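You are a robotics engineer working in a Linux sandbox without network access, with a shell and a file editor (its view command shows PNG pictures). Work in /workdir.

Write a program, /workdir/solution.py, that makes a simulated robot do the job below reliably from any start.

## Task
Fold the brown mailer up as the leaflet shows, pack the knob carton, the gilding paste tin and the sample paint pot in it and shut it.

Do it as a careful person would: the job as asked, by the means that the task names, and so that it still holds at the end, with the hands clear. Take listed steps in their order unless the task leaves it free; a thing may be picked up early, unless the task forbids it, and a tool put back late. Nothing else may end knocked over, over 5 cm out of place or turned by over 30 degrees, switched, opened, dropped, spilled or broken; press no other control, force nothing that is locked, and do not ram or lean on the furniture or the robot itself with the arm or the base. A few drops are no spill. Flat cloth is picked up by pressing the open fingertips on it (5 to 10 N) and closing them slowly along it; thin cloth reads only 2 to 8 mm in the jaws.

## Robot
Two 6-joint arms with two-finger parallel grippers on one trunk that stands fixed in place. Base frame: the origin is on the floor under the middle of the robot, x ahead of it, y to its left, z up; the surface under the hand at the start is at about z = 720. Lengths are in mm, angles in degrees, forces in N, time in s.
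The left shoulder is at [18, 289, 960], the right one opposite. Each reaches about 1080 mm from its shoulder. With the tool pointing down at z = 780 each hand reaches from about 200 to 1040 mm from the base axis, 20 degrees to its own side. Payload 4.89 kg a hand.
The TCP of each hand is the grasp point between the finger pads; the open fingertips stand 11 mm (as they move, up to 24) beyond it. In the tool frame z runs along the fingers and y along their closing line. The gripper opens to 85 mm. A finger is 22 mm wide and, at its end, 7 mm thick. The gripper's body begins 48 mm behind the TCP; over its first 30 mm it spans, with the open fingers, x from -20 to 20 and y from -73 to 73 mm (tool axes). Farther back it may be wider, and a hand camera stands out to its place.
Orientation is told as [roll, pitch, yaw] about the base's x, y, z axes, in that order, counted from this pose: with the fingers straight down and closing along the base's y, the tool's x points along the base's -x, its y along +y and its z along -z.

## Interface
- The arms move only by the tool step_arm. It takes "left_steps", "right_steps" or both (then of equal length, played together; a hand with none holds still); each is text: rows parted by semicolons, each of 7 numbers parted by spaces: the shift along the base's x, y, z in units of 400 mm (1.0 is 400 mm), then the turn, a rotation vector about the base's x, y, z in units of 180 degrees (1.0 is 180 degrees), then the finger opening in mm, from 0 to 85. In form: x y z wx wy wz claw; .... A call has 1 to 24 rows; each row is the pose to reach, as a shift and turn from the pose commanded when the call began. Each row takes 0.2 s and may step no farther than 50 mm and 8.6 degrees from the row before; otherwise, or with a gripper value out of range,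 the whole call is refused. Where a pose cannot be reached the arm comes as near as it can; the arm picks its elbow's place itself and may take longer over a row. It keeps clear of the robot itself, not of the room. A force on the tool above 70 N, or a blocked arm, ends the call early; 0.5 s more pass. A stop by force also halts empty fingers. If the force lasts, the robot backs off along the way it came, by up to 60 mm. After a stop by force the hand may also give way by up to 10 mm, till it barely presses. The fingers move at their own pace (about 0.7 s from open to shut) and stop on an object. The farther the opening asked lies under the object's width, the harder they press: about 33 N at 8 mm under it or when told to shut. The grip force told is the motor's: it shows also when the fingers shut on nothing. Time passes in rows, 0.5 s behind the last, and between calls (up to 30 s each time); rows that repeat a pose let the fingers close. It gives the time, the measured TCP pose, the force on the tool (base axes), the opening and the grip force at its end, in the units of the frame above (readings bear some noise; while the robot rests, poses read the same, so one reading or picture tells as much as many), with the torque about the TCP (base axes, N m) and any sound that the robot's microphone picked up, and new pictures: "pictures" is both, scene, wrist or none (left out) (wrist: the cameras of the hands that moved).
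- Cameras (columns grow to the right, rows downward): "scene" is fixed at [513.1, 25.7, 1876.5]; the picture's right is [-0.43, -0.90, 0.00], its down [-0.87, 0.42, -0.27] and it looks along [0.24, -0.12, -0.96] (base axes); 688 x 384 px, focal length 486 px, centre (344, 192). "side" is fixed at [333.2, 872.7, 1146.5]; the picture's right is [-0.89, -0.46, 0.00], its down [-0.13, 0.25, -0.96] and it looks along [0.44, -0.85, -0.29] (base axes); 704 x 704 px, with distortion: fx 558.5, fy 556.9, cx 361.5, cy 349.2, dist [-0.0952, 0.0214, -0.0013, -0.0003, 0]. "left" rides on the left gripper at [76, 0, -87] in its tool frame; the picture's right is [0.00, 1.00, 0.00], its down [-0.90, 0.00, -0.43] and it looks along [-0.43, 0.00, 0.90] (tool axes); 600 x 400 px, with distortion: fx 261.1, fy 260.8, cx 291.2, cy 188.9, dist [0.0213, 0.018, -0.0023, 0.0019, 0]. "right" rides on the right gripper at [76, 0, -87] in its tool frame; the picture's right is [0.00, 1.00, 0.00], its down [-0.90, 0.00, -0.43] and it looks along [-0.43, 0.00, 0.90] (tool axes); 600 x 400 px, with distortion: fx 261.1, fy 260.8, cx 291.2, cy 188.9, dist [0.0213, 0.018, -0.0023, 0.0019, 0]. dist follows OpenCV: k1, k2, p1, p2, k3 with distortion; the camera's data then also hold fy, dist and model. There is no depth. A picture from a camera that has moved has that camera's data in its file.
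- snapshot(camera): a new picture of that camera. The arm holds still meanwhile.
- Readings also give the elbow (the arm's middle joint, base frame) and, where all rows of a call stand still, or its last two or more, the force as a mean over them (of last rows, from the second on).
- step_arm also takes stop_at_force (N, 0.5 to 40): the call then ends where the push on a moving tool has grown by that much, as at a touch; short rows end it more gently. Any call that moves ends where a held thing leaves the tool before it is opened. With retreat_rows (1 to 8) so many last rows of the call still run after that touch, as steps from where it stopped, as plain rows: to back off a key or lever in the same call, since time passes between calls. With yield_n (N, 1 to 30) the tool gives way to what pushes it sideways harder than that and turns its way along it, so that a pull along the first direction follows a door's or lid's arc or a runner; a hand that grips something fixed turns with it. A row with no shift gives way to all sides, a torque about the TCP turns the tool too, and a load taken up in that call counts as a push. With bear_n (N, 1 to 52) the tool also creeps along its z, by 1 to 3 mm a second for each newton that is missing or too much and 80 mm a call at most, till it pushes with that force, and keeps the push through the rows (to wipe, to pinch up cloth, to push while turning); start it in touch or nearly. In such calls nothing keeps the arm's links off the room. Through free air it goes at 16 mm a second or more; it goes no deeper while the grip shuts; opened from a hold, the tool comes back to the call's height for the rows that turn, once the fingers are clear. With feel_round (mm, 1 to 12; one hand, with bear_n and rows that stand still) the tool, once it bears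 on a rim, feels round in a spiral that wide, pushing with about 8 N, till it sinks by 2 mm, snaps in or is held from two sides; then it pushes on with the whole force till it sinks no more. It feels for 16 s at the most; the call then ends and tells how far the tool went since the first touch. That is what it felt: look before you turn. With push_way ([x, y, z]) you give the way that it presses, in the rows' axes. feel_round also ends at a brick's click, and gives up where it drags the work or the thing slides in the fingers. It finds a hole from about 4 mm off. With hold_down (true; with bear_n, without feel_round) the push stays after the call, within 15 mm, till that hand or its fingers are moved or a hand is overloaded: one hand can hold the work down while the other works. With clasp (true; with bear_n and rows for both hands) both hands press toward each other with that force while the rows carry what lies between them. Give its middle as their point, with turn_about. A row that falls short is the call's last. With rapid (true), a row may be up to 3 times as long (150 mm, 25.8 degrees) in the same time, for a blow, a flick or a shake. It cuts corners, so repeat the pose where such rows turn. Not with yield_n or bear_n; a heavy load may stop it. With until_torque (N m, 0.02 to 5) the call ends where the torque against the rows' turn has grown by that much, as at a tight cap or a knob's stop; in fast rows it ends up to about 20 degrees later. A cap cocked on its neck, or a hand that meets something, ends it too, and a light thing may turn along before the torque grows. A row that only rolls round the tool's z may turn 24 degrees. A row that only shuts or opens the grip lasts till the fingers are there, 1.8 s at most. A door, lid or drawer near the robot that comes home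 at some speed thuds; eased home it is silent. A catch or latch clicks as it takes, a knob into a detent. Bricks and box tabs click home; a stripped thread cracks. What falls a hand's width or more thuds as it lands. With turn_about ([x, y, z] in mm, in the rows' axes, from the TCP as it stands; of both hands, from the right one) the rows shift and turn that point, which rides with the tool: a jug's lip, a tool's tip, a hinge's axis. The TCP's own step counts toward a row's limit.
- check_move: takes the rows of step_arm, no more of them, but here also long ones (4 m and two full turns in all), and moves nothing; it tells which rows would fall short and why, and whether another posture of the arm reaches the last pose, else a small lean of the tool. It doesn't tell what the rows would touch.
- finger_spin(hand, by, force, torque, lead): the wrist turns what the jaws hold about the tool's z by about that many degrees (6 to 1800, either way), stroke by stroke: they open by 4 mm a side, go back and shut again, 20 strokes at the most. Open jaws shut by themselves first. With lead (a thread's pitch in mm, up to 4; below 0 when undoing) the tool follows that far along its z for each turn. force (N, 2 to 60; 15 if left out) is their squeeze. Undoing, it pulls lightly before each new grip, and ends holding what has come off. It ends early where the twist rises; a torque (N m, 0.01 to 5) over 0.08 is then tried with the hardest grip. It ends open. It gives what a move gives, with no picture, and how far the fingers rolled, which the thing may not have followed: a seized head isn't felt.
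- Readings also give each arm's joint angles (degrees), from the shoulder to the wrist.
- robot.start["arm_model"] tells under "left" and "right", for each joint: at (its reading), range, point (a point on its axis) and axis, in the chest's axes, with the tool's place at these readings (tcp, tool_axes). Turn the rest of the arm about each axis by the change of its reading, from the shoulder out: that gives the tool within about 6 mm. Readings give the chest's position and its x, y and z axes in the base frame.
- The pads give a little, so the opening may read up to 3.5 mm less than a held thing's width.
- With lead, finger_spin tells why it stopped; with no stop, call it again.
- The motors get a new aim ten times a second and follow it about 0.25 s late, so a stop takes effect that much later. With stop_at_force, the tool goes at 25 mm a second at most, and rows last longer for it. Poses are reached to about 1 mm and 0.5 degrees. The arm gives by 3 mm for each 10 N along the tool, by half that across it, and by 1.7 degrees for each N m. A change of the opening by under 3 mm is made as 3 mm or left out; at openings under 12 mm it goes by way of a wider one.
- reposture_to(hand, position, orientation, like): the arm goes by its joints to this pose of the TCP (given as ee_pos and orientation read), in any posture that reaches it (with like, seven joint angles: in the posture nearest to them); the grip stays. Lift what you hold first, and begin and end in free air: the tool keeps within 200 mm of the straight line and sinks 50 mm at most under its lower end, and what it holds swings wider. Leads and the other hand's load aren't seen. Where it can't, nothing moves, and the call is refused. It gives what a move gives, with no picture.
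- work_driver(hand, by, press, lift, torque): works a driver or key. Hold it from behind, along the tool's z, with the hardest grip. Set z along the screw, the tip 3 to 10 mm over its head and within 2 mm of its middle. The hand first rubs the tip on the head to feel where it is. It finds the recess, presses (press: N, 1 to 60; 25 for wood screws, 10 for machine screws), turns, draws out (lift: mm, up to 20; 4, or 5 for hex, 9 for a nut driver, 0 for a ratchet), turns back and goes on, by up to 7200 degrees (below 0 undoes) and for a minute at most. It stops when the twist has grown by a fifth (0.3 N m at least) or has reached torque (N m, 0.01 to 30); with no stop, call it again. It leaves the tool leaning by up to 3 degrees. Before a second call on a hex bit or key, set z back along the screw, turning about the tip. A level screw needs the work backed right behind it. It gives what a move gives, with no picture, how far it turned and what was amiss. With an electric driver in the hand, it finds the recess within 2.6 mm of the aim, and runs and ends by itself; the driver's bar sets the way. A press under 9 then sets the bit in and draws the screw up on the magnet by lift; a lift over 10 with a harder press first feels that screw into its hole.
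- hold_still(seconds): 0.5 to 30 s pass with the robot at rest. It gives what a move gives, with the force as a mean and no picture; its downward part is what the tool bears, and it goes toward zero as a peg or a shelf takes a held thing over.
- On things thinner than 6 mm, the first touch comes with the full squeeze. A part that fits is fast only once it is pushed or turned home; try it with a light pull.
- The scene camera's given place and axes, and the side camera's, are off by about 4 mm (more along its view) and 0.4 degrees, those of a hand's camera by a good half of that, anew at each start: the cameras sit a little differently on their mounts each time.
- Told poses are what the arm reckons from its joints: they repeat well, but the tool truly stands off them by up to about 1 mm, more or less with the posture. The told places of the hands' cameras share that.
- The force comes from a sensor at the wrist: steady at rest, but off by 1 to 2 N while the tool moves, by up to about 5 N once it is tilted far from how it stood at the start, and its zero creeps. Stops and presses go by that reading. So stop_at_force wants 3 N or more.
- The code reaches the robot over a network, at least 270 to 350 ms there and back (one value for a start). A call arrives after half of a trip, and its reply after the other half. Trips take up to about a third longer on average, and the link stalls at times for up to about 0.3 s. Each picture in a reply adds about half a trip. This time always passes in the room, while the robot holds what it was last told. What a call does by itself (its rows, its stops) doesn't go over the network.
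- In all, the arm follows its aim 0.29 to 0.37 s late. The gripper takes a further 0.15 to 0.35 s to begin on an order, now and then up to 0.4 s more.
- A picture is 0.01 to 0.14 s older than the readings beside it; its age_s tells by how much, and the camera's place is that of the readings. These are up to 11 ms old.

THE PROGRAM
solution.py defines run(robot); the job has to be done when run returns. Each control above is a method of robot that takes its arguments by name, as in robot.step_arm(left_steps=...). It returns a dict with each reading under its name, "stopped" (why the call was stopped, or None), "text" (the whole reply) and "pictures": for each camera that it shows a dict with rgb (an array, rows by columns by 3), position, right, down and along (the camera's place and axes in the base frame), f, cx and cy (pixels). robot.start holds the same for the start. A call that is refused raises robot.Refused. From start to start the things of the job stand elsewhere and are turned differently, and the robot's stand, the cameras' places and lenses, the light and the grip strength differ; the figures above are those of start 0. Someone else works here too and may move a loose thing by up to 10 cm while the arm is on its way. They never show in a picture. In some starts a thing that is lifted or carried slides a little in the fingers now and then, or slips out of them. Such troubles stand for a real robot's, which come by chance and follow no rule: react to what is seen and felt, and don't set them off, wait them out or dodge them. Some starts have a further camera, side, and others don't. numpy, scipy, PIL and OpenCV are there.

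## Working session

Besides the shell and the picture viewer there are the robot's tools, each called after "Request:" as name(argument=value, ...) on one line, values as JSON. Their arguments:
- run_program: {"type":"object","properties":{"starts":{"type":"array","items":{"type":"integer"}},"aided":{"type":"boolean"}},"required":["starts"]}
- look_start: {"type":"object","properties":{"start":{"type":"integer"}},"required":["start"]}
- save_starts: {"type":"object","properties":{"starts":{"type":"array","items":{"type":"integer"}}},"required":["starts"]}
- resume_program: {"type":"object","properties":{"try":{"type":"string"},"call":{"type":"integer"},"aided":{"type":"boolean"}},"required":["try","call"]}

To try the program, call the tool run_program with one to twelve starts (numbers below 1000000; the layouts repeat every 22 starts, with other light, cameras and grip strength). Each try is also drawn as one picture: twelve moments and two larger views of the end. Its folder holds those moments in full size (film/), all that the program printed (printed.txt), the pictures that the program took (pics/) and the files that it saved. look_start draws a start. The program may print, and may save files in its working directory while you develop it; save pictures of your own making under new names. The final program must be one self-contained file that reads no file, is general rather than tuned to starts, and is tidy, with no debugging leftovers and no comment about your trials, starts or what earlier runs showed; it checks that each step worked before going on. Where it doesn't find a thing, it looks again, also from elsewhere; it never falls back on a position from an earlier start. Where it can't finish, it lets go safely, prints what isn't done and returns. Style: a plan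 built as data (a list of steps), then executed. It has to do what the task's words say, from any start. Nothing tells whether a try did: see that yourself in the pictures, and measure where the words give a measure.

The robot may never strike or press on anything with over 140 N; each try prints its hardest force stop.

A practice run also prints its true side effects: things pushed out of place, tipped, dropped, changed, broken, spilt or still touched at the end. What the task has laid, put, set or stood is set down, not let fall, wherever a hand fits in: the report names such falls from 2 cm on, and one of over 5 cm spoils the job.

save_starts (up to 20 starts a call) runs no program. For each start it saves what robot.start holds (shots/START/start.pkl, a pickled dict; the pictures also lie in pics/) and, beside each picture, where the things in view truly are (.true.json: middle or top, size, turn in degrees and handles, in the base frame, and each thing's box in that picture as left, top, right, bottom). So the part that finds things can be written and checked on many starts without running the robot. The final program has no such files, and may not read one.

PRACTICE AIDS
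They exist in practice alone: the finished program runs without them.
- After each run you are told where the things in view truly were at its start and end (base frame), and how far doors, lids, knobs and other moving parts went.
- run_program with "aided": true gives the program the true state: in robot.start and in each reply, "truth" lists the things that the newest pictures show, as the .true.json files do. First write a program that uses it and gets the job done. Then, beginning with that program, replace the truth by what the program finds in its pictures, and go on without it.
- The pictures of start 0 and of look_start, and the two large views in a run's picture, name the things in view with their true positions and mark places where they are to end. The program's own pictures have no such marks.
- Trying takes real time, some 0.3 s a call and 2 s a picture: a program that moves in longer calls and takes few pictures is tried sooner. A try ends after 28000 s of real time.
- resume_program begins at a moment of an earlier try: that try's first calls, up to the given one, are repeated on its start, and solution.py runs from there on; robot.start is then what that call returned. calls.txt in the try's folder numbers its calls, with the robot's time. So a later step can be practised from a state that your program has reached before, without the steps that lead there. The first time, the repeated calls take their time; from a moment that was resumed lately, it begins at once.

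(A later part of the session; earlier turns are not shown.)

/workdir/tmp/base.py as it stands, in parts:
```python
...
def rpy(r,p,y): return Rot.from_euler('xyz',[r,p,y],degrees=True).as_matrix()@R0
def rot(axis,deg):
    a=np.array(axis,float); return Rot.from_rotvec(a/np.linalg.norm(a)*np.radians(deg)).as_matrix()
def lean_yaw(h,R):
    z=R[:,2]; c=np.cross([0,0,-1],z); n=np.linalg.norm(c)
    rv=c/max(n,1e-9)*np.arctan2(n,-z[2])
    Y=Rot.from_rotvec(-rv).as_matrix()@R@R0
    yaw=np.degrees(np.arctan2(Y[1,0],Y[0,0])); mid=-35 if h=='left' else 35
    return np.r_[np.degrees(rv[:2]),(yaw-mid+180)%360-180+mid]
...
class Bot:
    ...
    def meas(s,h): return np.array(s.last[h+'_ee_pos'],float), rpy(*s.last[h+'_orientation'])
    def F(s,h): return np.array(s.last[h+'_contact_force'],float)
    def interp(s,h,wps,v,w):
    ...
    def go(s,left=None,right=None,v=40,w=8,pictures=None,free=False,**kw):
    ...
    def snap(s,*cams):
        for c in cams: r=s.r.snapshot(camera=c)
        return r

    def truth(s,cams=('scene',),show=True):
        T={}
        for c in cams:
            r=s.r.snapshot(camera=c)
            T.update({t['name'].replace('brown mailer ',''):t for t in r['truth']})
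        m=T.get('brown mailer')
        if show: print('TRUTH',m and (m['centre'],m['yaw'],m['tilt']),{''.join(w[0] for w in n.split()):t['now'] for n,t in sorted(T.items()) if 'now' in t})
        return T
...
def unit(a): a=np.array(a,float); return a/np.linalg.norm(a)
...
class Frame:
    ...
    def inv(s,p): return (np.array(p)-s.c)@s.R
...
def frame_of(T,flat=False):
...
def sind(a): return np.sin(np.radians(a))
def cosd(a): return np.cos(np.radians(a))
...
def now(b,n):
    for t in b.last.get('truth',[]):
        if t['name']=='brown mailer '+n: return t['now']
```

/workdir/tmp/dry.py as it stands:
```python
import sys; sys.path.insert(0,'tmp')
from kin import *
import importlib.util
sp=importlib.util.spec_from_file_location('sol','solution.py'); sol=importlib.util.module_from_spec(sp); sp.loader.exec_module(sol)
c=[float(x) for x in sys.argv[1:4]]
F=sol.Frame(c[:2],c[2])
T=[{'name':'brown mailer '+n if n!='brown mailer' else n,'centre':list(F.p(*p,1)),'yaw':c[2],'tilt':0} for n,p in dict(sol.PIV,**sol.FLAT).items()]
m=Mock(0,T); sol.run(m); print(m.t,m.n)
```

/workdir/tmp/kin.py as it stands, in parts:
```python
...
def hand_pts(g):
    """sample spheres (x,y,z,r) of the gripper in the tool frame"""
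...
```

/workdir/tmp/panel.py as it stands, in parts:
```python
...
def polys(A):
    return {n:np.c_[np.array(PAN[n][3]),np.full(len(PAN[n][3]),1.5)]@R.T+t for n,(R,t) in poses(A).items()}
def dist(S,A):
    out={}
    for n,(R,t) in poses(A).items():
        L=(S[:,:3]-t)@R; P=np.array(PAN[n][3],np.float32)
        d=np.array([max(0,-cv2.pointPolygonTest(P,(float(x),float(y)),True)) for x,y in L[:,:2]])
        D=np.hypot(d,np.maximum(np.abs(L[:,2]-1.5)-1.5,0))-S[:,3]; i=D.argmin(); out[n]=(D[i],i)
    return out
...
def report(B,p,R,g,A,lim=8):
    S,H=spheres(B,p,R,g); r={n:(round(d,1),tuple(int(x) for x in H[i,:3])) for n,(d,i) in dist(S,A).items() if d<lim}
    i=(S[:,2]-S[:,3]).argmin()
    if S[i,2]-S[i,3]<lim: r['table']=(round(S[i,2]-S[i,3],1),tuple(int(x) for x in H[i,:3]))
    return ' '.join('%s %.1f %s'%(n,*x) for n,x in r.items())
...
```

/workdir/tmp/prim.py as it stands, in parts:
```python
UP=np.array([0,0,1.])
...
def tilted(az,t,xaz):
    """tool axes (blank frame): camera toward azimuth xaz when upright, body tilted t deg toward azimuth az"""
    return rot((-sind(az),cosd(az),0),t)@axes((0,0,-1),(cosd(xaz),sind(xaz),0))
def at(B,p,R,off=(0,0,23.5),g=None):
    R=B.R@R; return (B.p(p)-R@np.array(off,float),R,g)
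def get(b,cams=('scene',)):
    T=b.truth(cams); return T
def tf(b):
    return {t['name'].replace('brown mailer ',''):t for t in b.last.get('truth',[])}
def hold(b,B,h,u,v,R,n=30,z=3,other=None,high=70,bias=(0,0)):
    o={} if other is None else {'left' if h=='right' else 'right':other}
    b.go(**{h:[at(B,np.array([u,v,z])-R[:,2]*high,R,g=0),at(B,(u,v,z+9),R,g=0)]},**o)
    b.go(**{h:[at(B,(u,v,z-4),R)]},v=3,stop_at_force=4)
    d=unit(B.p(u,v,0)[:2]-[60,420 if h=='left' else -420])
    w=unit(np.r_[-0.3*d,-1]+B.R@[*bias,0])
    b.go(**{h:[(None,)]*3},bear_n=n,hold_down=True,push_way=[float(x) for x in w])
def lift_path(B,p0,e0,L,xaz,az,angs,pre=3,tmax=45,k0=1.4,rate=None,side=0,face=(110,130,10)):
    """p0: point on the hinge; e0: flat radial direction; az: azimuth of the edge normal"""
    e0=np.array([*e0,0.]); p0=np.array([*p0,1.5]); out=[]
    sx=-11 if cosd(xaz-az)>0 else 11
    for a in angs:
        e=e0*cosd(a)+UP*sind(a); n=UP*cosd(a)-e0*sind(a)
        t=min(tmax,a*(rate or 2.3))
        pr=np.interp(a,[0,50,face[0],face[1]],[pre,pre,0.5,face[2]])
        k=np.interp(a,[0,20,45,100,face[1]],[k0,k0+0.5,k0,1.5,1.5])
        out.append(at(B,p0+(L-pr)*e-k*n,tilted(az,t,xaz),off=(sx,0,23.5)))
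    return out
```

```bash
cd /workdir; python3 - <<'EOF'
s=open('tmp/panel.py').read()
s=s.replace("""        d=np.array([max(0,-cv2.pointPolygonTest(P,(float(x),float(y)),True)) for x,y in L[:,:2]])
""","""        d=pdist(L[:,:2],P)
""")
s+='''
def pdist(X,P):
    a=P[None]; e=np.roll(P,-1,0)[None]-a; w=X[:,None]-a
    t=np.clip((w*e).sum(-1)/np.maximum((e*e).sum(-1),1e-9),0,1); d=np.linalg.norm(w-t[...,None]*e,axis=-1).min(1)
    y0=a[...,1]; y1=y0+e[...,1]; Y=X[:,1:2]
    c=((y0>Y)!=(y1>Y))&(X[:,:1]<a[...,0]+(Y-y0)/np.where(e[...,1]==0,1e-9,e[...,1])*e[...,0])
    return np.where(c.sum(1)%2==1,0,d)
def gap(S1,S2): return (np.linalg.norm(S1[:,None,:3]-S2[None,:,:3],axis=2)-S1[:,None,3]-S2[None,:,3]).min()
def arm(B,p,R,g):
    H=np.vstack([hand_pts(g),[(0,0,-215,42),(0,0,-242,45),(0,0,-270,42)]]); return np.c_[B.inv(p+H[:,:3]@R.T),H[:,3]]
'''
open('tmp/panel.py','w').write(s)
s=open('tmp/prim.py').read()
s=s[:s.index('def lift_path')]
s=s.replace("""    d=unit(B.p(u,v,0)[:2]-[60,420 if h=='left' else -420])
    w=unit(np.r_[-0.3*d,-1]+B.R@[*bias,0])""","""    w=unit(np.array([-0.26,0.08 if h=='left' else -0.12,-1])+B.R@[*bias,0])""")
s+='''
def lift_path(B,p0,e0,L,az,xaz,angs,pre=5,deep=10,rate=3.3,tmax=45,tau_max=200,k0=1.3):
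    """p0: point on the hinge; e0: flat radial direction; az: azimuth of the edge's normal"""
    e0=np.array([*e0,0.]); p0=np.array([*p0,1.5]); m=np.array([cosd(az),sind(az),0]); out=[]
    sx=-11 if cosd(xaz-az)>0 else 11
    for a in angs:
        Q=rot(np.cross(e0,UP),a); tau=min(rate*a,a+tmax,tau_max)
        pr=np.interp(a,[85,110],[pre,deep]); k=np.interp(a,[0,85,110],[k0,k0,1.5])
        out.append(at(B,p0+Q@(L*e0-pr*m-k*UP),Q@tilted(az,tau,xaz),off=(sx,0,23.5)))
    return out
'''
open('tmp/prim.py','w').write(s)
EOF
cat > tmp/opt.py <<'EOF'
import sys; sys.path.insert(0,'/workdir/tmp')
exec(open('/workdir/tmp/base.py').read()); exec(open('/workdir/tmp/prim.py').read())
import panel
from scipy.optimize import differential_evolution as de
B=Frame((535,0),-90)
def hold_clear(x,states,others,ignore=('base',),z=3,det=False,g=0):
    R=tilted(*x[2:5]); p,Q,_=at(B,(x[0],x[1],z+9*sind(x[3])),R); S=panel.arm(B,p,Q,g); m={}
    for A in states:
        for n,(d,i) in panel.dist(S,A).items():
            if n in ignore: continue
            if np.abs(panel.polys(A)[n][:,2]-1.5).max()<0.1: continue
            m[n]=min(m.get(n,1e9),d)
    for O in others: m['hand']=min(m.get('hand',1e9),panel.gap(S,O)*0.6)
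    if det: return {n:round(d) for n,d in m.items() if d<40}
    return min(m.values())
def best_hold(bounds,states,path,**k):
    others=[panel.arm(B,p,Q,g or 0) for p,Q,g in path]
    r=de(lambda x:-min(25,hold_clear(x,states,others,**k))+0.1*x[3],bounds,maxiter=14,popsize=7,seed=1,polish=False)
    print(np.round(r.x),hold_clear(r.x,states,others,det=True,**k))
EOF
cat > tmp/t1.py <<'EOF'
exec(open('tmp/opt.py').read())
A=[0,5,10,20,30,45,60,90,110,128]
P=lift_path(B,(112,56.5),(0,1),148.9,70,-110,A,pre=2.5,rate=5,tau_max=140)
for a,(p,Q,_) in zip(A,P): print(a,panel.report(B,p,Q,0,{'bw':a},15),np.round(lean_yaw('right',Q)))
A=[0,5,10,20,30,45,60,90,110,136]
P=lift_path(B,(25,-56.5),(0,-1),57.5,-90,-90,A)
for a,(p,Q,_) in zip(A,P): print(a,panel.report(B,p,Q,0,{'bw':85,'fw':a},15))
best_hold([(-30,10),(0,40),(-200,-90),(0,35),(-200,-60)],[{'bw':88,'fw':a} for a in (110,138)],P[::3])
EOF
time python3 tmp/t1.py
```

```text
0 rlw -2.5 (7, -3, 21) table -1.0 (-7, -3, 21) [  0.   0. -20.]
5 rlw -1.9 (7, -3, 21) table 5.1 (-7, -3, 21) [  8.  19. -20.]
10 rlw -1.7 (7, -3, 21) table 11.7 (-7, -3, 21) [ 16.  37. -18.]
20 rlw -1.3 (7, -3, 21) [ 20.  42. -16.]
30 rlw -0.8 (7, -3, 21) [ 21.  42. -13.]
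45 rlw -0.2 (7, -3, 21) [22. 43. -8.]
60 rlw 0.3 (7, 3, 21) [21. 44. -3.]
90 rlw 0.4 (7, -3, 21) [16. 46.  8.]
110 rlw 0.5 (7, 3, 21) [13. 31. 12.]
128 rlw 0.5 (7, 3, 21) [13. 14. 14.]
0 fw -3.5 (-7, -3, 21) table -1.0 (-7, -3, 21)
5 fw -3.5 (-7, -3, 21) table -0.2 (7, -3, 21)
10 fw -3.5 (-7, -3, 21) table 0.7 (7, -3, 21)
20 fw -1.5 (-7, -3, 21) table 3.3 (7, -3, 21)
30 fw -0.9 (-7, -3, 21) table 11.6 (7, -3, 21)
45 fw -0.2 (-7, -3, 21)
60 fw 0.3 (-7, -3, 21)
90 fw 0.4 (-7, -3, 21)
110 fw 0.0 (-7, -3, 21)
136 fw -1.6 (7, -3, 21)
[ -24.   36. -120.   28. -112.] {'fw': 9, 'bw': 9, 'l': 12, 'tf': 18, 'lfe': 27, 'lbe': 26, 'llw': 20, 'hand': 12}
real	0m12.222s
user	0m11.913s
sys	0m0.416s
```

```bash
cd /workdir; cat >> tmp/prim.py <<'EOF'
def wrap(a,period=360): return (a+period/2)%period-period/2
NOOKS=[((-141,-58),(141,58)),((141,-58),(-141,58)),((-141,-58),(76.5,224.4)),((141,-58),(-76.5,224.4))]
def cage(b,B,goal,gyaw=-90):
    need=wrap(gyaw-B.yaw); opts=[]
    for pair in NOOKS:
        d=B.p(*pair[1],0)-B.p(*pair[0],0); dev=wrap(np.degrees(np.arctan2(d[1],d[0]))-90,180)
        turn=np.clip(dev+need,-55,55)-dev
        if abs(dev)<=55: opts.append((abs(need-turn)+0.01*max(abs(dev),abs(dev+turn)),turn,sorted(pair,key=lambda q:-B.p(*q,0)[1])))
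    _,turn,pair=min(opts); xaz=90*round((180-B.yaw-turn/2)/90); half=np.array([7,11] if xaz%180 else [11,7])
    def both(F,gap,z): return {h:[at(F,(*(q+np.sign(q)*(half+gap)),z),tilted(0,0,xaz),g=0)] for h,q in zip(('left','right'),pair)}
    def chain(*L): return {h:sum((x[h] for x in L),[]) for h in('left','right')}
    b.go(**chain(both(B,16,70),both(B,16,8)),free=True)
    b.go(**both(B,16,0.4),v=4)
    Fs=[Frame(B.c[:2]+(np.array(goal)-B.c[:2])*s,B.yaw+turn*s) for s in np.linspace(0,1,int(abs(turn)/6)+2)[1:]]
    b.go(**both(B,1,0.4),v=6)
    b.go(**chain(*[both(F,1,0.4) for F in Fs],both(Fs[-1],1,0.4)),v=14)
    b.go(**chain(both(Fs[-1],5,3),both(Fs[-1],10,80)),free=True)
    return Fs[-1]
def let_go(b,h,R,d=40):
    p=b.cmd[h][0]; b.go(**{h:[(p-b.cmd[h][1][:,2]*d,)]},v=20); b.cmd[h]=b.meas(h)
def lift(b,B,h,p0,e0,L,az,xaz,angs,name,k0=1.3,**k):
    m=np.array([cosd(az),sind(az),0]); E=np.array([*p0,0])+L*np.array([*e0,0]); R=tilted(az,0,xaz); off=(-11 if cosd(xaz-az)>0 else 11,0,23.5)
    b.go(**{h:[at(B,E+7*m+70*UP,R,off,0),at(B,E+7*m+7*UP,R,off,0)]},free=True)
    b.go(**{h:[at(B,E+7*m-4*UP,R,off)]},v=3,stop_at_force=3)
    z=B.inv(b.cmd[h][0])[2]-23.5
    b.go(**{h:[at(B,E-6*m+(z+0.3)*UP,R,off)]},v=2,stop_at_force=3.5)
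    e=(B.inv(b.cmd[h][0]+b.cmd[h][1]@off)-E)@m; print('table %.1f edge %.1f'%(z,e))
    G=Frame(B.c[:2],B.yaw); G.c=B.p(e*m+z*UP)
    for A in angs:
        b.go(**{h:lift_path(G,p0,e0,L,az,xaz,A,k0=k0,**k)},v=6,w=6)
        print('  a',A[-1],np.round(b.F(h)@B.R,1),end=''); angs_(b)
    return G
def angs_(b,lim=0.6):
    T=tf(b); m=T.get('brown mailer')
    print('   ',m and (m['centre'][:2],m['yaw'],m['tilt']),' '.join('%s=%.0f'%(''.join(w[0] for w in n.split()),t['now']) for n,t in sorted(T.items()) if abs(t.get('now',0))>lim))
EOF
cat > tmp/p4.py <<'EOF'
def run(robot):
    b=Bot(robot)
    D=rpy(0,0,0)
    B=frame_of(b.truth(show=False),True)
    cage(b,B,(535,0))
    b.go(left=[((400,200,900),D)],right=[((535,-200,880),D)],free=True)
    B=frame_of(b.truth(show=False),True)
    hold(b,B,'left',-70,-95,tilted(-120,25,-90),n=30,bias=(0.05,0.12))
    k=dict(pre=2.5,rate=5,tau_max=140)
    G=lift(b,B,'right',(112,56.5),(0,1),148.9,70,-110,[[0,0],[2,4,6,8,10,12,15],[20,25,30,40,50],[60,70,80,90],[100,110,120,130]],'back wall',**k)
    for t in (30,):
        b.hold(t); angs_(b)
    b.go(right=lift_path(G,(112,56.5),(0,1),148.9,70,-110,[120,110,100,90,80,70,60,50],**dict(k,pre=10)),v=15); angs_(b)
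    b.snap('side','scene'); angs_(b)
EOF
cat tmp/base.py tmp/prim.py tmp/p4.py > solution.py; python3 tmp/dry.py 535 0 -92 | grep '!!!' ; rm -f log.txt
```

```text
!!! call 8 {'left low': 714}
!!! call 9 {'left low': 714}
!!! call 11 {'right low': 715}
!!! call 12 {'right low': 715}
!!! call 13 {'right low': 715}
!!! call 14 {'right low': 716}
```

Request:
resume_program(try="012_start0", call=11, aided=true)

```text
start 0: the program ran to its end; ended at 108 s after 23 calls; force stops 0; side effects: order box front is still touched; picture: runs/017_start0/film.png
truly, at the start (base frame, mm): brown mailer middle [739.0, -103.0, 721.0], turned -107.0 degrees; knob carton middle [803.0, -414.0, 743.0], turned 97.0 degrees; brown mailer inside top [743.0, -104.0, 723.0], turned -107.0 degrees; gilding paste tin middle [719.0, -425.0, 739.0], turned 97.0 degrees; sample paint pot middle [635.0, -436.0, 745.0], turned 97.0 degrees; brown mailer left front ear middle [693.0, 32.0, 721.0], turned to -0.0 degrees (shut 90.0, open 0.0); brown mailer left wall top middle [785.0, 45.0, 721.0], turned to 0.0 degrees (shut 90.0, open 0.0); brown mailer left inner wall middle [795.0, 75.0, 721.0], turned to 0.0 degrees (shut 90.0, open 0.0); brown mailer left outer wall middle [776.0, 14.0, 721.0], turned to -0.0 degrees (shut 90.0, open 0.0); brown mailer front wall middle [658.0, -78.0, 721.0], turned to 0.0 degrees (shut 90.0, open 0.0); brown mailer right inner wall middle [683.0, -281.0, 721.0], turned to 0.0 degrees (shut 90.0, open 0.0); brown mailer left back ear middle [854.0, -19.0, 721.0], turned to 0.0 degrees (shut 90.0, open 0.0); order board middle [719.0, -425.0, 724.0], turned 97.0 degrees; brown mailer right wall top middle [692.0, -251.0,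 721.0], turned to 0.0 degrees (shut 90.0, open 0.0); brown mailer right front ear middle [624.0, -187.0, 721.0], turned to -0.0 degrees (shut 90.0, open 0.0); brown mailer right outer wall middle [702.0, -220.0, 721.0], turned to -0.0 degrees (shut 90.0, open 0.0)
truly, at the end (base frame, mm): brown mailer middle [553.0, -9.0, 722.0], turned -96.0 degrees; knob carton middle [803.0, -414.0, 743.0], turned 97.0 degrees; brown mailer inside top [557.0, -10.0, 724.0], turned -96.0 degrees; gilding paste tin middle [719.0, -425.0, 739.0], turned 97.0 degrees; sample paint pot middle [635.0, -436.0, 745.0], turned 97.0 degrees; brown mailer left front ear middle [482.0, 114.0, 722.0], turned to 0.1 degrees (shut 90.0, open 0.0); brown mailer front wall middle [469.0, 0.0, 722.0], turned to 0.5 degrees (shut 90.0, open 0.0); brown mailer right lid wing middle [711.0, -130.0, 726.0], turned to -0.2 degrees (shut 90.0, open 0.0); brown mailer left outer wall middle [566.0, 112.0, 722.0], turned to 0.0 degrees (shut 90.0, open 0.0); brown mailer left wall top middle [570.0, 145.0, 722.0], turned to -0.0 degrees (shut 90.0, open 0.0); brown mailer right back ear middle [625.0, -133.0, 722.0], turned to -0.0 degrees (shut 90.0, open 0.0); brown mailer left inner wall middle [573.0, 176.0, 722.0], turned to -0.0 degrees (shut 90.0, open 0.0); brown mailer lid middle [722.0, -28.0, 726.0], turned to 5.5 degrees (shut 90.0, open 0.0); brown mailer tuck flap middle [801.0, -36.0, 732.0], turned to -0.1 degrees (shut 90.0, open 0.0); brown mailer back wall middle [638.0, -19.0, 722.0], turned to -1.4 degrees (shut 90.0, open 0.0); brown mailer right front ear middle [457.0, -115.0, 722.0], turned to 0.0 degrees (shut 90.0, open 0.0)
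truly, parts that move: brown mailer left front ear turns from 90 (shut) to 0 (open) degrees: -0 at the start, -0 to 0.1 on the way, 0.1 at the end; brown mailer left wall top turns from 90 (shut) to 0 (open) degrees: 0 at the start, 0 to 0 on the way, -0 at the end; brown mailer left inner wall turns from 90 (shut) to 0 (open) degrees: 0 at the start, 0 to 0 on the way, -0 at the end; brown mailer left outer wall turns from 90 (shut) to 0 (open) degrees: -0 at the start, -0 to 0.3 on the way, 0 at the end; brown mailer front wall turns from 90 (shut) to 0 (open) degrees: 0 at the start, 0 to 2.4 on the way, 0.5 at the end; brown mailer right inner wall turns from 90 (shut) to 0 (open) degrees: 0 at the start, 0 to 0 on the way, -0 at the end; brown mailer left back ear turns from 90 (shut) to 0 (open) degrees: 0 at the start, 0 to 0.1 on the way, 0 at the end; brown mailer right wall top turns from 90 (shut) to 0 (open) degrees: 0 at the start, 0 to 0.1 on the way, 0 at the end
frame [576.4 -13. ] -103.24
frame [554.   -8.8] -95.71
table 0.1 edge 1.3
  a 0 [3.  4.4 0.4]    ([554.0, -9.0], -96.0, 0) 
  a 15 [-0.4  3.2 -1.7]    ([553.0, -9.0], -96.0, 2) bw=6 fw=2 l=6 rlw=1
  a 50 [-4.  -3.3 -2.9]    ([553.0, -9.0], -96.0, 1) bw=-2 l=5
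  a 90 [-3.9 -2.9 -2. ]    ([553.0, -9.0], -96.0, 1) bw=-2
  a 130 [-1.5 -1.2 -0.5]    ([553.0, -9.0], -96.0, 0) 
    ([553.0, -9.0], -96.0, 0) 
    ([553.0, -9.0], -96.0, 0) bw=-1 l=6
    ([553.0, -9.0], -96.0, 0) bw=-1 l=6
```

```bash
cd /workdir; cut -c1-130 runs/017_start0/log.txt | head -14; cat > tmp/t1.py <<'EOF'
exec(open('tmp/opt.py').read())
A=[0,30,60,90,110,128]
P=lift_path(B,(112,56.5),(0,1),148.9,70,-110,A,pre=2.5,rate=5,tau_max=140)
import panel
for z in (1,):
  for x in ((-60,-47,-100,40,180),(-60,-47,-100,45,180),(-75,-47,-120,40,-150),(-75,-47,-120,40,-210),(-75,-47,-135,40,-135),(-75,-47,-135,40,-180),(-78,-47,-150,40,-150),(-78,-47,-150,40,-90),(-78,-47,-135,45,-90)):
    R=tilted(*x[2:5]); p,Q,_=at(B,(x[0],x[1],3+9*sind(x[3])),R)
    print(x,hold_clear(x,[{'bw':130,'l':4}],[panel.arm(B,p,Q,0) for p,Q,g in P],det=True),hold_clear(x,[{'bw':137}],[],det=True),'low %.0f'%min((s[2]-s[3]) for s in panel.arm(B,p,Q,0) if np.linalg.norm(s[:2]-x[:2])>30))
EOF
time python3 tmp/t1.py
```

```text
t28.1/6 l [532.1, 166.3, 751.7] [-0.2, 0.0, -13.3] err [0.9 0.2 0.2] F [-0.3, -0.2, 1.2] w 0.0 23.3  
t28.1/6 r [622.0, -191.6, 751.5] [0.1, -0.3, -13.4] err [0.4 0.5 0. ] F [-0.8, 0.6, 0.2] w 0.0 26.1  
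t29.6/8 l [530.6, 166.0, 743.8] [0.3, -0.2, -13.3] err [-0.6 -0.1 -0.1] F [0.7, -0.2, 0.8] w 0.0 23.6  
t29.6/8 r [622.1, -191.7, 744.0] [0.1, -0.3, -13.4] err [0.5 0.4 0.1] F [-1.5, 0.3, 0.9] w 0.0 26.8  
t31.5/10 l [542.2, 148.6, 743.7] [0.3, -0.2, -13.3] err [-0.2  0.5 -0.2] F [-0.3, 0.2, 0.5] w 0.0 23.6  
t31.5/10 r [610.7, -174.1, 744.1] [0.1, -0.3, -13.4] err [ 0.3 -0.   0.2] F [-0.7, -0.4, 0.4] w 0.0 26.5  
t33.9/18 l [464.7, 148.7, 743.8] [0.1, 0.1, 0.0] err [-0.3 -0.3 -0.1] F [0.5, 0.2, -0.1] w 0.0 23.7  
t33.9/18 r [605.5, -149.3, 746.4] [0.1, -0.2, 0.1] err [ 0.5 -0.3  2.5] F [0.4, -2.2, 6.7] w 0.0 23.4  
t35.6/22 l [455.8, 158.4, 823.0] [0.1, 0.1, 0.0] err [-0.2  0.4 -0.5] F [0.0, -0.4, -0.2] w 0.0 23.4  
t35.6/22 r [614.3, -158.1, 823.8] [0.2, -0.2, 0.0] err [ 0.3 -0.1  0.3] F [-0.3, -0.4, -0.6] w 0.0 26.3  
t37.5/24 l [399.6, 200.4, 899.3] [0.0, 0.0, 0.0] err [-0.4  0.4 -0.7] F [0.2, -0.2, -0.1] w 0.0 23.9  
t37.5/24 r [535.2, -200.2, 879.3] [0.2, -0.3, 0.0] err [ 0.2 -0.2 -0.7] F [0.3, 1.1, -0.5] w 0.0 26.5  
t40.5/29 l [458.6, 75.1, 753.6] [-12.8, -21.5, -3.1] err [ 0.2 -1.   0.3] F [-1.7, 0.2, 0.2] w 0.0 23.7  
t42.3/32 l [458.7, 75.4, 749.0] [-12.9, -21.5, -3.1] err [ 0.3 -0.7  8.7] F [-0.5, -0.4, 1.2] w 0.0 24.0 stopped in row 4 (left ha
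(-60, -47, -100, 40, 180) {'l': 3, 'tf': 5, 'llw': 4} {'l': -7, 'tf': 1, 'llw': -5} low 23
(-60, -47, -100, 45, 180) {'l': 10, 'tf': 10, 'llw': 10} {'l': -3, 'tf': -3, 'llw': -2} low 19
(-75, -47, -120, 40, -150) {'l': 21, 'tf': 0, 'llw': 6} {'l': 12, 'tf': -14, 'llw': -6} low 26
(-75, -47, -120, 40, -210) {'l': 2, 'tf': 6, 'llw': -1} {'l': -7, 'tf': -1, 'llw': -7} low 24
(-75, -47, -135, 40, -135) {'l': 18, 'tf': 9, 'llw': 8} {'l': 20, 'tf': 12, 'llw': -1} low 27
(-75, -47, -135, 40, -180) {'l': 18, 'tf': 15, 'llw': -7} {'l': 11, 'tf': 2, 'llw': -7} low 25
(-78, -47, -150, 40, -150) {'l': 22, 'tf': 20, 'llw': -4} {'l': 24, 'tf': 24, 'llw': -12} low 27
(-78, -47, -150, 40, -90) {'l': 14, 'tf': 15, 'llw': 3} {'l': 1, 'tf': 3, 'llw': -5} low 23
(-78, -47, -135, 45, -90) {'l': 28, 'tf': 31, 'llw': 23} {'l': 19, 'tf': 19, 'llw': 13} low 21
real	0m0.653s
user	0m0.714s
sys	0m0.057s
```

```bash
cd /workdir; python3 - <<'EOF'
s=open('tmp/prim.py').read()
s=s.replace("""    b.go(**both(B,1,0.4),v=6)
    b.go(**chain(*[both(F,1,0.4) for F in Fs],both(Fs[-1],1,0.4)),v=14)
""","""    b.go(**both(B,2,0.2),v=6)
    for F in Fs:
        b.go(**both(F,2,0.2),v=8); angs_(b); print(F.c,F.yaw,b.last['left_ee_pos'][2],b.last['right_ee_pos'][2],b.F('left'),b.F('right'))
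""").replace("int(abs(turn)/6)+2","int(abs(turn)/3)+2")
s=s.replace("at(B,(u,v,z+9),R,g=0)","at(B,(u,v,z+7+11*np.hypot(*R[:2,2])),R,g=0)")
open('tmp/prim.py','w').write(s)
s=open('tmp/p4.py').read()
s=s.replace("hold(b,B,'left',-70,-95,tilted(-120,25,-90),n=30,bias=(0.05,0.12))","hold(b,B,'left',-72,-42,tilted(-135,45,-90),n=30,bias=(0.05,0.12))")
s=s.replace("[[0,0],[2,4,6,8,10,12,15],[20,25,30,40,50]","[[0,0],[2,4,6,8,10],[12,15],[17,20],[25,30,40,50]")
s=s.replace("    for t in (30,):","    for t in (30,) if now(b,'back wall') and now(b,'back wall')>100 else ():")
open('tmp/p4.py','w').write(s)
EOF
cat tmp/base.py tmp/prim.py tmp/p4.py > solution.py; python3 tmp/dry.py 535 0 -92 | grep '!!!' | grep -v low; rm -f log.txt
```

```text
Traceback (most recent call last):
  File "/workdir/tmp/dry.py", line 8, in <module>
    m=Mock(0,T); sol.run(m); print(m.t,m.n)
                 ~~~~~~~^^^
  File "/workdir/solution.py", line 181, in run
    for t in (30,) if now(b,'back wall') and now(b,'back wall')>100 else ():
                      ~~~^^^^^^^^^^^^^^^
  File "/workdir/solution.py", line 105, in now
    if t['name']=='brown mailer '+n: return t['now']
                                            ~^^^^^^^
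KeyError: 'now'
```

Request:
resume_program(try="012_start0", call=11, aided=true)

```text
start 0: the program ran to its end; ended at 84 s after 28 calls; force stops 0; side effects: order box is still touched; picture: runs/018_start0/film.png
truly, at the start (base frame, mm): brown mailer middle [739.0, -103.0, 721.0], turned -107.0 degrees; knob carton middle [803.0, -414.0, 743.0], turned 97.0 degrees; brown mailer inside top [743.0, -104.0, 723.0], turned -107.0 degrees; gilding paste tin middle [719.0, -425.0, 739.0], turned 97.0 degrees; sample paint pot middle [635.0, -436.0, 745.0], turned 97.0 degrees; brown mailer left front ear middle [693.0, 32.0, 721.0], turned to -0.0 degrees (shut 90.0, open 0.0); brown mailer left wall top middle [785.0, 45.0, 721.0], turned to 0.0 degrees (shut 90.0, open 0.0); brown mailer left inner wall middle [795.0, 75.0, 721.0], turned to 0.0 degrees (shut 90.0, open 0.0); brown mailer left outer wall middle [776.0, 14.0, 721.0], turned to -0.0 degrees (shut 90.0, open 0.0); brown mailer front wall middle [658.0, -78.0, 721.0], turned to 0.0 degrees (shut 90.0, open 0.0); brown mailer right inner wall middle [683.0, -281.0, 721.0], turned to 0.0 degrees (shut 90.0, open 0.0); brown mailer left back ear middle [854.0, -19.0, 721.0], turned to 0.0 degrees (shut 90.0, open 0.0); order board middle [719.0, -425.0, 724.0], turned 97.0 degrees; brown mailer right wall top middle [692.0, -251.0, 721.0], turned to 0.0 degrees (shut 90.0, open 0.0); brown mailer right front ear middle [624.0, -187.0, 721.0], turned to -0.0 degrees (shut 90.0, open 0.0); brown mailer right outer wall middle [702.0, -220.0, 721.0], turned to -0.0 degrees (shut 90.0, open 0.0)
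truly, at the end (base frame, mm): brown mailer middle [546.0, -5.0, 722.0], turned -94.0 degrees; knob carton middle [803.0, -414.0, 743.0], turned 97.0 degrees; brown mailer inside top [550.0, -5.0, 723.0], turned -94.0 degrees; gilding paste tin middle [719.0, -425.0, 739.0], turned 97.0 degrees; sample paint pot middle [635.0, -436.0, 745.0], turned 97.0 degrees; brown mailer left front ear middle [471.0, 116.0, 722.0], turned to 0.0 degrees (shut 90.0, open 0.0); brown mailer left outer wall middle [556.0, 117.0, 722.0], turned to 0.0 degrees (shut 90.0, open 0.0); brown mailer front wall middle [461.0, 2.0, 722.0], turned to 0.1 degrees (shut 90.0, open 0.0); brown mailer left wall top middle [558.0, 149.0, 722.0], turned to 0.0 degrees (shut 90.0, open 0.0); brown mailer right lid wing middle [708.0, -121.0, 722.0], turned to 1.1 degrees (shut 90.0, open 0.0); brown mailer left inner wall middle [561.0, 181.0, 722.0], turned to 0.0 degrees (shut 90.0, open 0.0); brown mailer left back ear middle [639.0, 103.0, 722.0], turned to 0.0 degrees (shut 90.0, open 0.0); brown mailer right back ear middle [622.0, -126.0, 722.0], turned to 0.0 degrees (shut 90.0, open 0.0); brown mailer lid middle [715.0, -18.0, 722.0], turned to 0.0 degrees (shut 90.0, open 0.0); brown mailer back wall middle [632.0, -11.0, 722.0], turned to 0.0 degrees (shut 90.0, open 0.0); brown mailer tuck flap middle [795.0, -24.0, 722.0], turned to -0.0 degrees (shut 90.0, open 0.0)
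truly, parts that move: brown mailer left front ear turns from 90 (shut) to 0 (open) degrees: -0 at the start, -0 to -0 on the way, 0 at the end; brown mailer left wall top turns from 90 (shut) to 0 (open) degrees: 0 at the start, 0 to 0 on the way, 0 at the end; brown mailer left inner wall turns from 90 (shut) to 0 (open) degrees: 0 at the start, 0 to 0 on the way, 0 at the end; brown mailer left outer wall turns from 90 (shut) to 0 (open) degrees: -0 at the start, -0 to -0 on the way, 0 at the end; brown mailer front wall turns from 90 (shut) to 0 (open) degrees: 0 at the start, 0 to 0.1 on the way, 0.1 at the end; brown mailer right inner wall turns from 90 (shut) to 0 (open) degrees: 0 at the start, 0 to 0 on the way, 0 at the end; brown mailer left back ear turns from 90 (shut) to 0 (open) degrees: 0 at the start, 0 to 0.1 on the way, 0 at the end; brown mailer right wall top turns from 90 (shut) to 0 (open) degrees: 0 at the start, 0 to 0 on the way, 0 at the end
frame [576.4 -13. ] -103.24
    ([573.0, -11.0], -102.0, 0) 
[568.11930302 -10.40612892 720.        ] -100.59072050130119 743.8 744.8 [0.6 1.  1.6] [-0.2 -0.6  1.1]
    ([567.0, -10.0], -100.0, 0) 
[559.83947727  -7.80459669 720.        ] -97.9430403759759 743.6 745.7 [0.2 0.1 0.5] [ 0.3 -2.6  4.7]
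    ([561.0, -9.0], -98.0, 0) 
[551.55965151  -5.20306446 720.        ] -95.29536025065059 743.8 746.1 [ 1.6 -0.1  2.2] [ 0.5 -2.9  4.7]
    ([554.0, -6.0], -96.0, 0) 
[543.27982576  -2.60153223 720.        ] -92.64768012532528 743.9 746.1 [-0.2 -0.1  0.2] [ 1.3 -3.   6.2]
    ([548.0, -4.0], -94.0, 0) 
[535.   0. 720.] -89.99999999999999 743.8 746.3 [ 0.6 -0.6 -0.1] [ 0.1 -2.6  5.6]
frame [548.2  -4.9] -93.86
table 0.0 edge 1.0
  a 0 [2.8 4.8 0.6]    ([548.0, -5.0], -94.0, 0) 
  a 10 [-2.5  0.4 -2.4]    ([547.0, -5.0], -94.0, 0) bw=6 l=5 rlw=3
  a 15 [-4.3 -3.  -2.3]    ([547.0, -5.0], -94.0, 0) rlw=1
  a 20 [-3.6 -3.2 -2.9]    ([547.0, -5.0], -94.0, 0) rlw=1
  a 50 [-4.  -3.4 -2.5]    ([547.0, -5.0], -94.0, 0) rlw=1
  a 90 [-3.6 -2.1 -1.9]    ([547.0, -5.0], -94.0, 0) rlw=1
  a 130 [-0.9 -1.2 -0.6]    ([546.0, -5.0], -94.0, 0) 
    ([546.0, -5.0], -94.0, 0) rlw=1
    ([546.0, -5.0], -94.0, 0) rlw=1
```

```bash
cd /workdir; python3 - <<'EOF'
s=open('tmp/prim.py').read()
a=s.index("NOOKS="); e=s.index("def let_go")
s=s[:a]+'''COUPLES=[(((185,-52.5),90),((-185,52.5),-90)),(((76.5,243),180),((-141,-80),0)),(((70,-114),90),((-109,206.5),-70))]
MID=np.array([0,45.])
def turn_blank(b,B,gyaw=-90):
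    need=wrap(gyaw-B.yaw); opts=[]; sg=np.sign(need)
    for pair in COUPLES:
        pair=[(np.array([sg*q[0],q[1]]),a if sg>0 else 180-a) for q,a in pair]
        d=B.p(*pair[1][0],0)-B.p(*pair[0][0],0); dev=wrap(np.degrees(np.arctan2(d[1],d[0]))-90,180)
        turn=np.clip(dev+need,-55,55)-dev
        if abs(dev)<=55: opts.append((abs(need-turn)+0.01*max(abs(dev),abs(dev+turn)),turn,sorted(pair,key=lambda q:-B.p(*q[0],0)[1])))
    _,turn,pair=min(opts,key=lambda o:o[0])
    def both(F,gap,z):
        out={}
        for h,(q,a) in zip(('left','right'),pair):
            xaz=a+180*round((180-B.yaw-turn/2-a)/180)
            out[h]=[at(F,(*(q-(11+gap)*np.array([cosd(a),sind(a)])),z),tilted(0,0,xaz),g=0)]
        return out
    def chain(*L): return {h:sum((x[h] for x in L),[]) for h in('left','right')}
    b.go(**chain(both(B,12,70),both(B,12,8)),free=True)
    b.go(**both(B,12,0.3),v=4)
    Fs=[Frame((0,0),B.yaw+turn*s) for s in np.linspace(0,1,int(abs(turn)/4)+2)]
    Fs=[Frame(B.p(*MID,0)-F.R@[*MID,0],F.yaw) for F in Fs]
    b.go(**chain(*[both(F,1,0.3) for F in Fs],both(Fs[-1],1,0.3)),v=14)
    print(b.last['left_ee_pos'][2],b.last['right_ee_pos'][2],b.F('left'),b.F('right'))
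    b.go(**chain(both(Fs[-1],5,3),both(Fs[-1],10,80)),free=True)
    return Fs[-1]
def drag(b,B,goal):
    D=rpy(0,0,0); m=B.p(0,25,0); d=np.r_[np.array(goal)-B.p(*MID,0)[:2],0]
    p=m-d/6*min(1,150/np.linalg.norm(d))
    b.go(right=[(p+[0,0,100],D,0),(p+[0,0,32],)],free=True)
    b.go(right=[(p+[0,0,20],)],v=3,stop_at_force=3)
    p=b.cmd['right'][0]-[0,0,6]
    b.go(right=[(p,),(p+d/0.75,),(None,)],v=20)
    b.go(right=[(p+d/0.75+[0,0,60],)],free=True)
'''+s[e:]
a=s.index("def lift_path"); e=s.index("def wrap")
s=s[:a]+'''def lift_path(B,p0,e0,L,az,xaz,angs,pre=((0,85,110),(5,5,10)),tilt=((25,50),(0,45)),k0=1.3):
    """p0: point on the hinge; e0: flat radial direction; az: azimuth of the edge's normal"""
    e0=np.array([*e0,0.]); p0=np.array([*p0,1.5]); m=np.array([cosd(az),sind(az),0]); out=[]
    sx=-11 if cosd(xaz-az)>0 else 11
    for a in angs:
        Q=rot(np.cross(e0,UP),a); tau=a+np.interp(a,*tilt)
        pr=np.interp(a,*pre); k=np.interp(a,[0,85,110],[k0,k0,1.5])
        out.append(at(B,p0+Q@(L*e0-pr*m-k*UP),Q@tilted(az,tau,xaz),off=(sx,0,23.5)))
    return out
'''+s[e:]
s=s.replace("    for A in angs:\n        b.go(**{h:lift_path(G","    F0=b.F(h)*0+Fz\n    for A in angs:\n        b.go(**{h:lift_path(G").replace("np.round(b.F(h)@B.R,1),end=''","np.round((b.F(h)-F0)@B.R,1),end=''")
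s=s.replace("""    b.go(**{h:[at(B,E+7*m-4*UP,R,off)]},v=3,stop_at_force=3)""","""    Fz=b.F(h)
    b.go(**{h:[at(B,E+7*m-4*UP,R,off)]},v=3,stop_at_force=3)""")
open('tmp/prim.py','w').write(s)
s=open('tmp/base.py').read()
s=s.replace("return t['now']\n","return t.get('now')\n")
open('tmp/base.py','w').write(s)
EOF
cat > tmp/p4.py <<'EOF'
def run(robot):
    b=Bot(robot)
    D=rpy(0,0,0)
    B=frame_of(b.truth(show=False),True)
    b.go(left=[((450,300,900),D)])
    drag(b,B,(580,0))
    b.go(right=[((535,-200,880),D)],free=True)
    B=frame_of(b.truth(show=False),True)
    turn_blank(b,B)
    b.go(left=[((400,200,900),D)],right=[((535,-200,880),D)],free=True)
    B=frame_of(b.truth(show=False),True)
    hold(b,B,'left',-72,-42,tilted(-135,45,-90),n=30,bias=(0.05,0.12))
    k=dict(pre=((0,25,45,100,120),(3.8,3.8,5,5,10)),tilt=((25,60,110,130),(0,25,25,5)))
    G=lift(b,B,'right',(112,56.5),(0,1),148.9,70,-110,[[0,0],[2,4,6,8,10],[12,15],[17,20],[25,30,40,50],[60,70,80,90],[100,110,120,130]],'back wall',**k)
    for t in (30,) if now(b,'back wall') and now(b,'back wall')>100 else ():
        b.hold(t); angs_(b)
    b.go(right=lift_path(G,(112,56.5),(0,1),148.9,70,-110,[120,110,100,90,80,70,60,50],**dict(k,pre=((0,1),(10,10)))),v=15); angs_(b)
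    b.snap('side','scene'); angs_(b)
EOF
cat tmp/base.py tmp/prim.py tmp/p4.py > solution.py; python3 tmp/dry.py 535 0 -92 | grep '!!!' | grep -v low; rm -f log.txt
```

```text
(no output)
```

Request:
resume_program(try="012_start0", call=11, aided=true)

```text
start 0: the program ran to its end; ended at 89 s after 30 calls; force stops 0; side effects: order box is still touched; picture: runs/019_start0/film.png
truly, at the start (base frame, mm): brown mailer middle [739.0, -103.0, 721.0], turned -107.0 degrees; knob carton middle [803.0, -414.0, 743.0], turned 97.0 degrees; brown mailer inside top [743.0, -104.0, 723.0], turned -107.0 degrees; gilding paste tin middle [719.0, -425.0, 739.0], turned 97.0 degrees; sample paint pot middle [635.0, -436.0, 745.0], turned 97.0 degrees; brown mailer left front ear middle [693.0, 32.0, 721.0], turned to -0.0 degrees (shut 90.0, open 0.0); brown mailer left wall top middle [785.0, 45.0, 721.0], turned to 0.0 degrees (shut 90.0, open 0.0); brown mailer left inner wall middle [795.0, 75.0, 721.0], turned to 0.0 degrees (shut 90.0, open 0.0); brown mailer left outer wall middle [776.0, 14.0, 721.0], turned to -0.0 degrees (shut 90.0, open 0.0); brown mailer front wall middle [658.0, -78.0, 721.0], turned to 0.0 degrees (shut 90.0, open 0.0); brown mailer right inner wall middle [683.0, -281.0, 721.0], turned to 0.0 degrees (shut 90.0, open 0.0); brown mailer left back ear middle [854.0, -19.0, 721.0], turned to 0.0 degrees (shut 90.0, open 0.0); order board middle [719.0, -425.0, 724.0], turned 97.0 degrees; brown mailer right wall top middle [692.0, -251.0, 721.0], turned to 0.0 degrees (shut 90.0, open 0.0); brown mailer right front ear middle [624.0, -187.0, 721.0], turned to -0.0 degrees (shut 90.0, open 0.0); brown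 mailer right outer wall middle [702.0, -220.0, 721.0], turned to -0.0 degrees (shut 90.0, open 0.0)
truly, at the end (base frame, mm): brown mailer middle [538.0, 0.0, 722.0], turned -91.0 degrees; knob carton middle [803.0, -414.0, 743.0], turned 97.0 degrees; brown mailer inside top [542.0, 0.0, 723.0], turned -91.0 degrees; gilding paste tin middle [719.0, -425.0, 739.0], turned 97.0 degrees; sample paint pot middle [635.0, -436.0, 745.0], turned 97.0 degrees; brown mailer left front ear middle [455.0, 116.0, 722.0], turned to 0.0 degrees (shut 90.0, open 0.0); brown mailer left outer wall middle [540.0, 122.0, 722.0], turned to 0.0 degrees (shut 90.0, open 0.0); brown mailer left wall top middle [540.0, 155.0, 722.0], turned to -0.0 degrees (shut 90.0, open 0.0); brown mailer front wall middle [452.0, 1.0, 722.0], turned to 0.1 degrees (shut 90.0, open 0.0); brown mailer left inner wall middle [541.0, 186.0, 722.0], turned to 0.0 degrees (shut 90.0, open 0.0); brown mailer right lid wing middle [706.0, -107.0, 722.0], turned to 1.3 degrees (shut 90.0, open 0.0); brown mailer left back ear middle [624.0, 113.0, 722.0], turned to 0.0 degrees (shut 90.0, open 0.0); brown mailer right back ear middle [620.0, -117.0, 722.0], turned to 0.0 degrees (shut 90.0, open 0.0); brown mailer back wall middle [623.0, -2.0, 722.0], turned to -0.0 degrees (shut 90.0, open 0.0); brown mailer lid middle [707.0, -3.0, 722.0], turned to 0.0 degrees (shut 90.0, open 0.0); brown mailer tuck flap middle [787.0, -5.0, 722.0], turned to 0.0 degrees (shut 90.0, open 0.0)
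truly, parts that move: brown mailer left front ear turns from 90 (shut) to 0 (open) degrees: -0 at the start, -0 to -0 on the way, 0 at the end; brown mailer left wall top turns from 90 (shut) to 0 (open) degrees: 0 at the start, 0 to 0 on the way, -0 at the end; brown mailer left inner wall turns from 90 (shut) to 0 (open) degrees: 0 at the start, 0 to 0 on the way, 0 at the end; brown mailer left outer wall turns from 90 (shut) to 0 (open) degrees: -0 at the start, -0 to -0 on the way, 0 at the end; brown mailer front wall turns from 90 (shut) to 0 (open) degrees: 0 at the start, 0 to 0.1 on the way, 0.1 at the end; brown mailer right inner wall turns from 90 (shut) to 0 (open) degrees: 0 at the start, 0 to 0 on the way, 0 at the end; brown mailer left back ear turns from 90 (shut) to 0 (open) degrees: 0 at the start, 0 to 0.1 on the way, 0 at the end; brown mailer right wall top turns from 90 (shut) to 0 (open) degrees: 0 at the start, 0 to 0 on the way, -0 at the end
frame [576.4 -13. ] -103.24
frame [540.   10.1] -103.85
743.7 743.8 [ 0.2 -0.5  0.5] [-0.9  0.7 -0.8]
frame [5.391e+02 4.000e-01] -90.35
table -0.3 edge 1.2
  a 0 [3.5 5.1 0.1]    ([538.0, 0.0], -91.0, 0) 
  a 10 [-0.2  0.2 -0.4]    ([538.0, 0.0], -91.0, 0) rlw=1
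  a 15 [-0.8 -1.3 -0.6]    ([538.0, 0.0], -91.0, 0) rlw=1
  a 20 [ 0.  -0.4 -0.6]    ([538.0, 0.0], -91.0, 0) rlw=1
  a 50 [-2.  -0.8 -0.9]    ([538.0, 0.0], -91.0, 0) rlw=1
  a 90 [-2.6 -1.5 -1.5]    ([538.0, 0.0], -91.0, 0) rlw=1
  a 130 [-1.3 -0.6 -0.7]    ([538.0, 0.0], -91.0, 0) 
    ([538.0, 0.0], -91.0, 0) rlw=1
    ([538.0, 0.0], -91.0, 0) rlw=1
```

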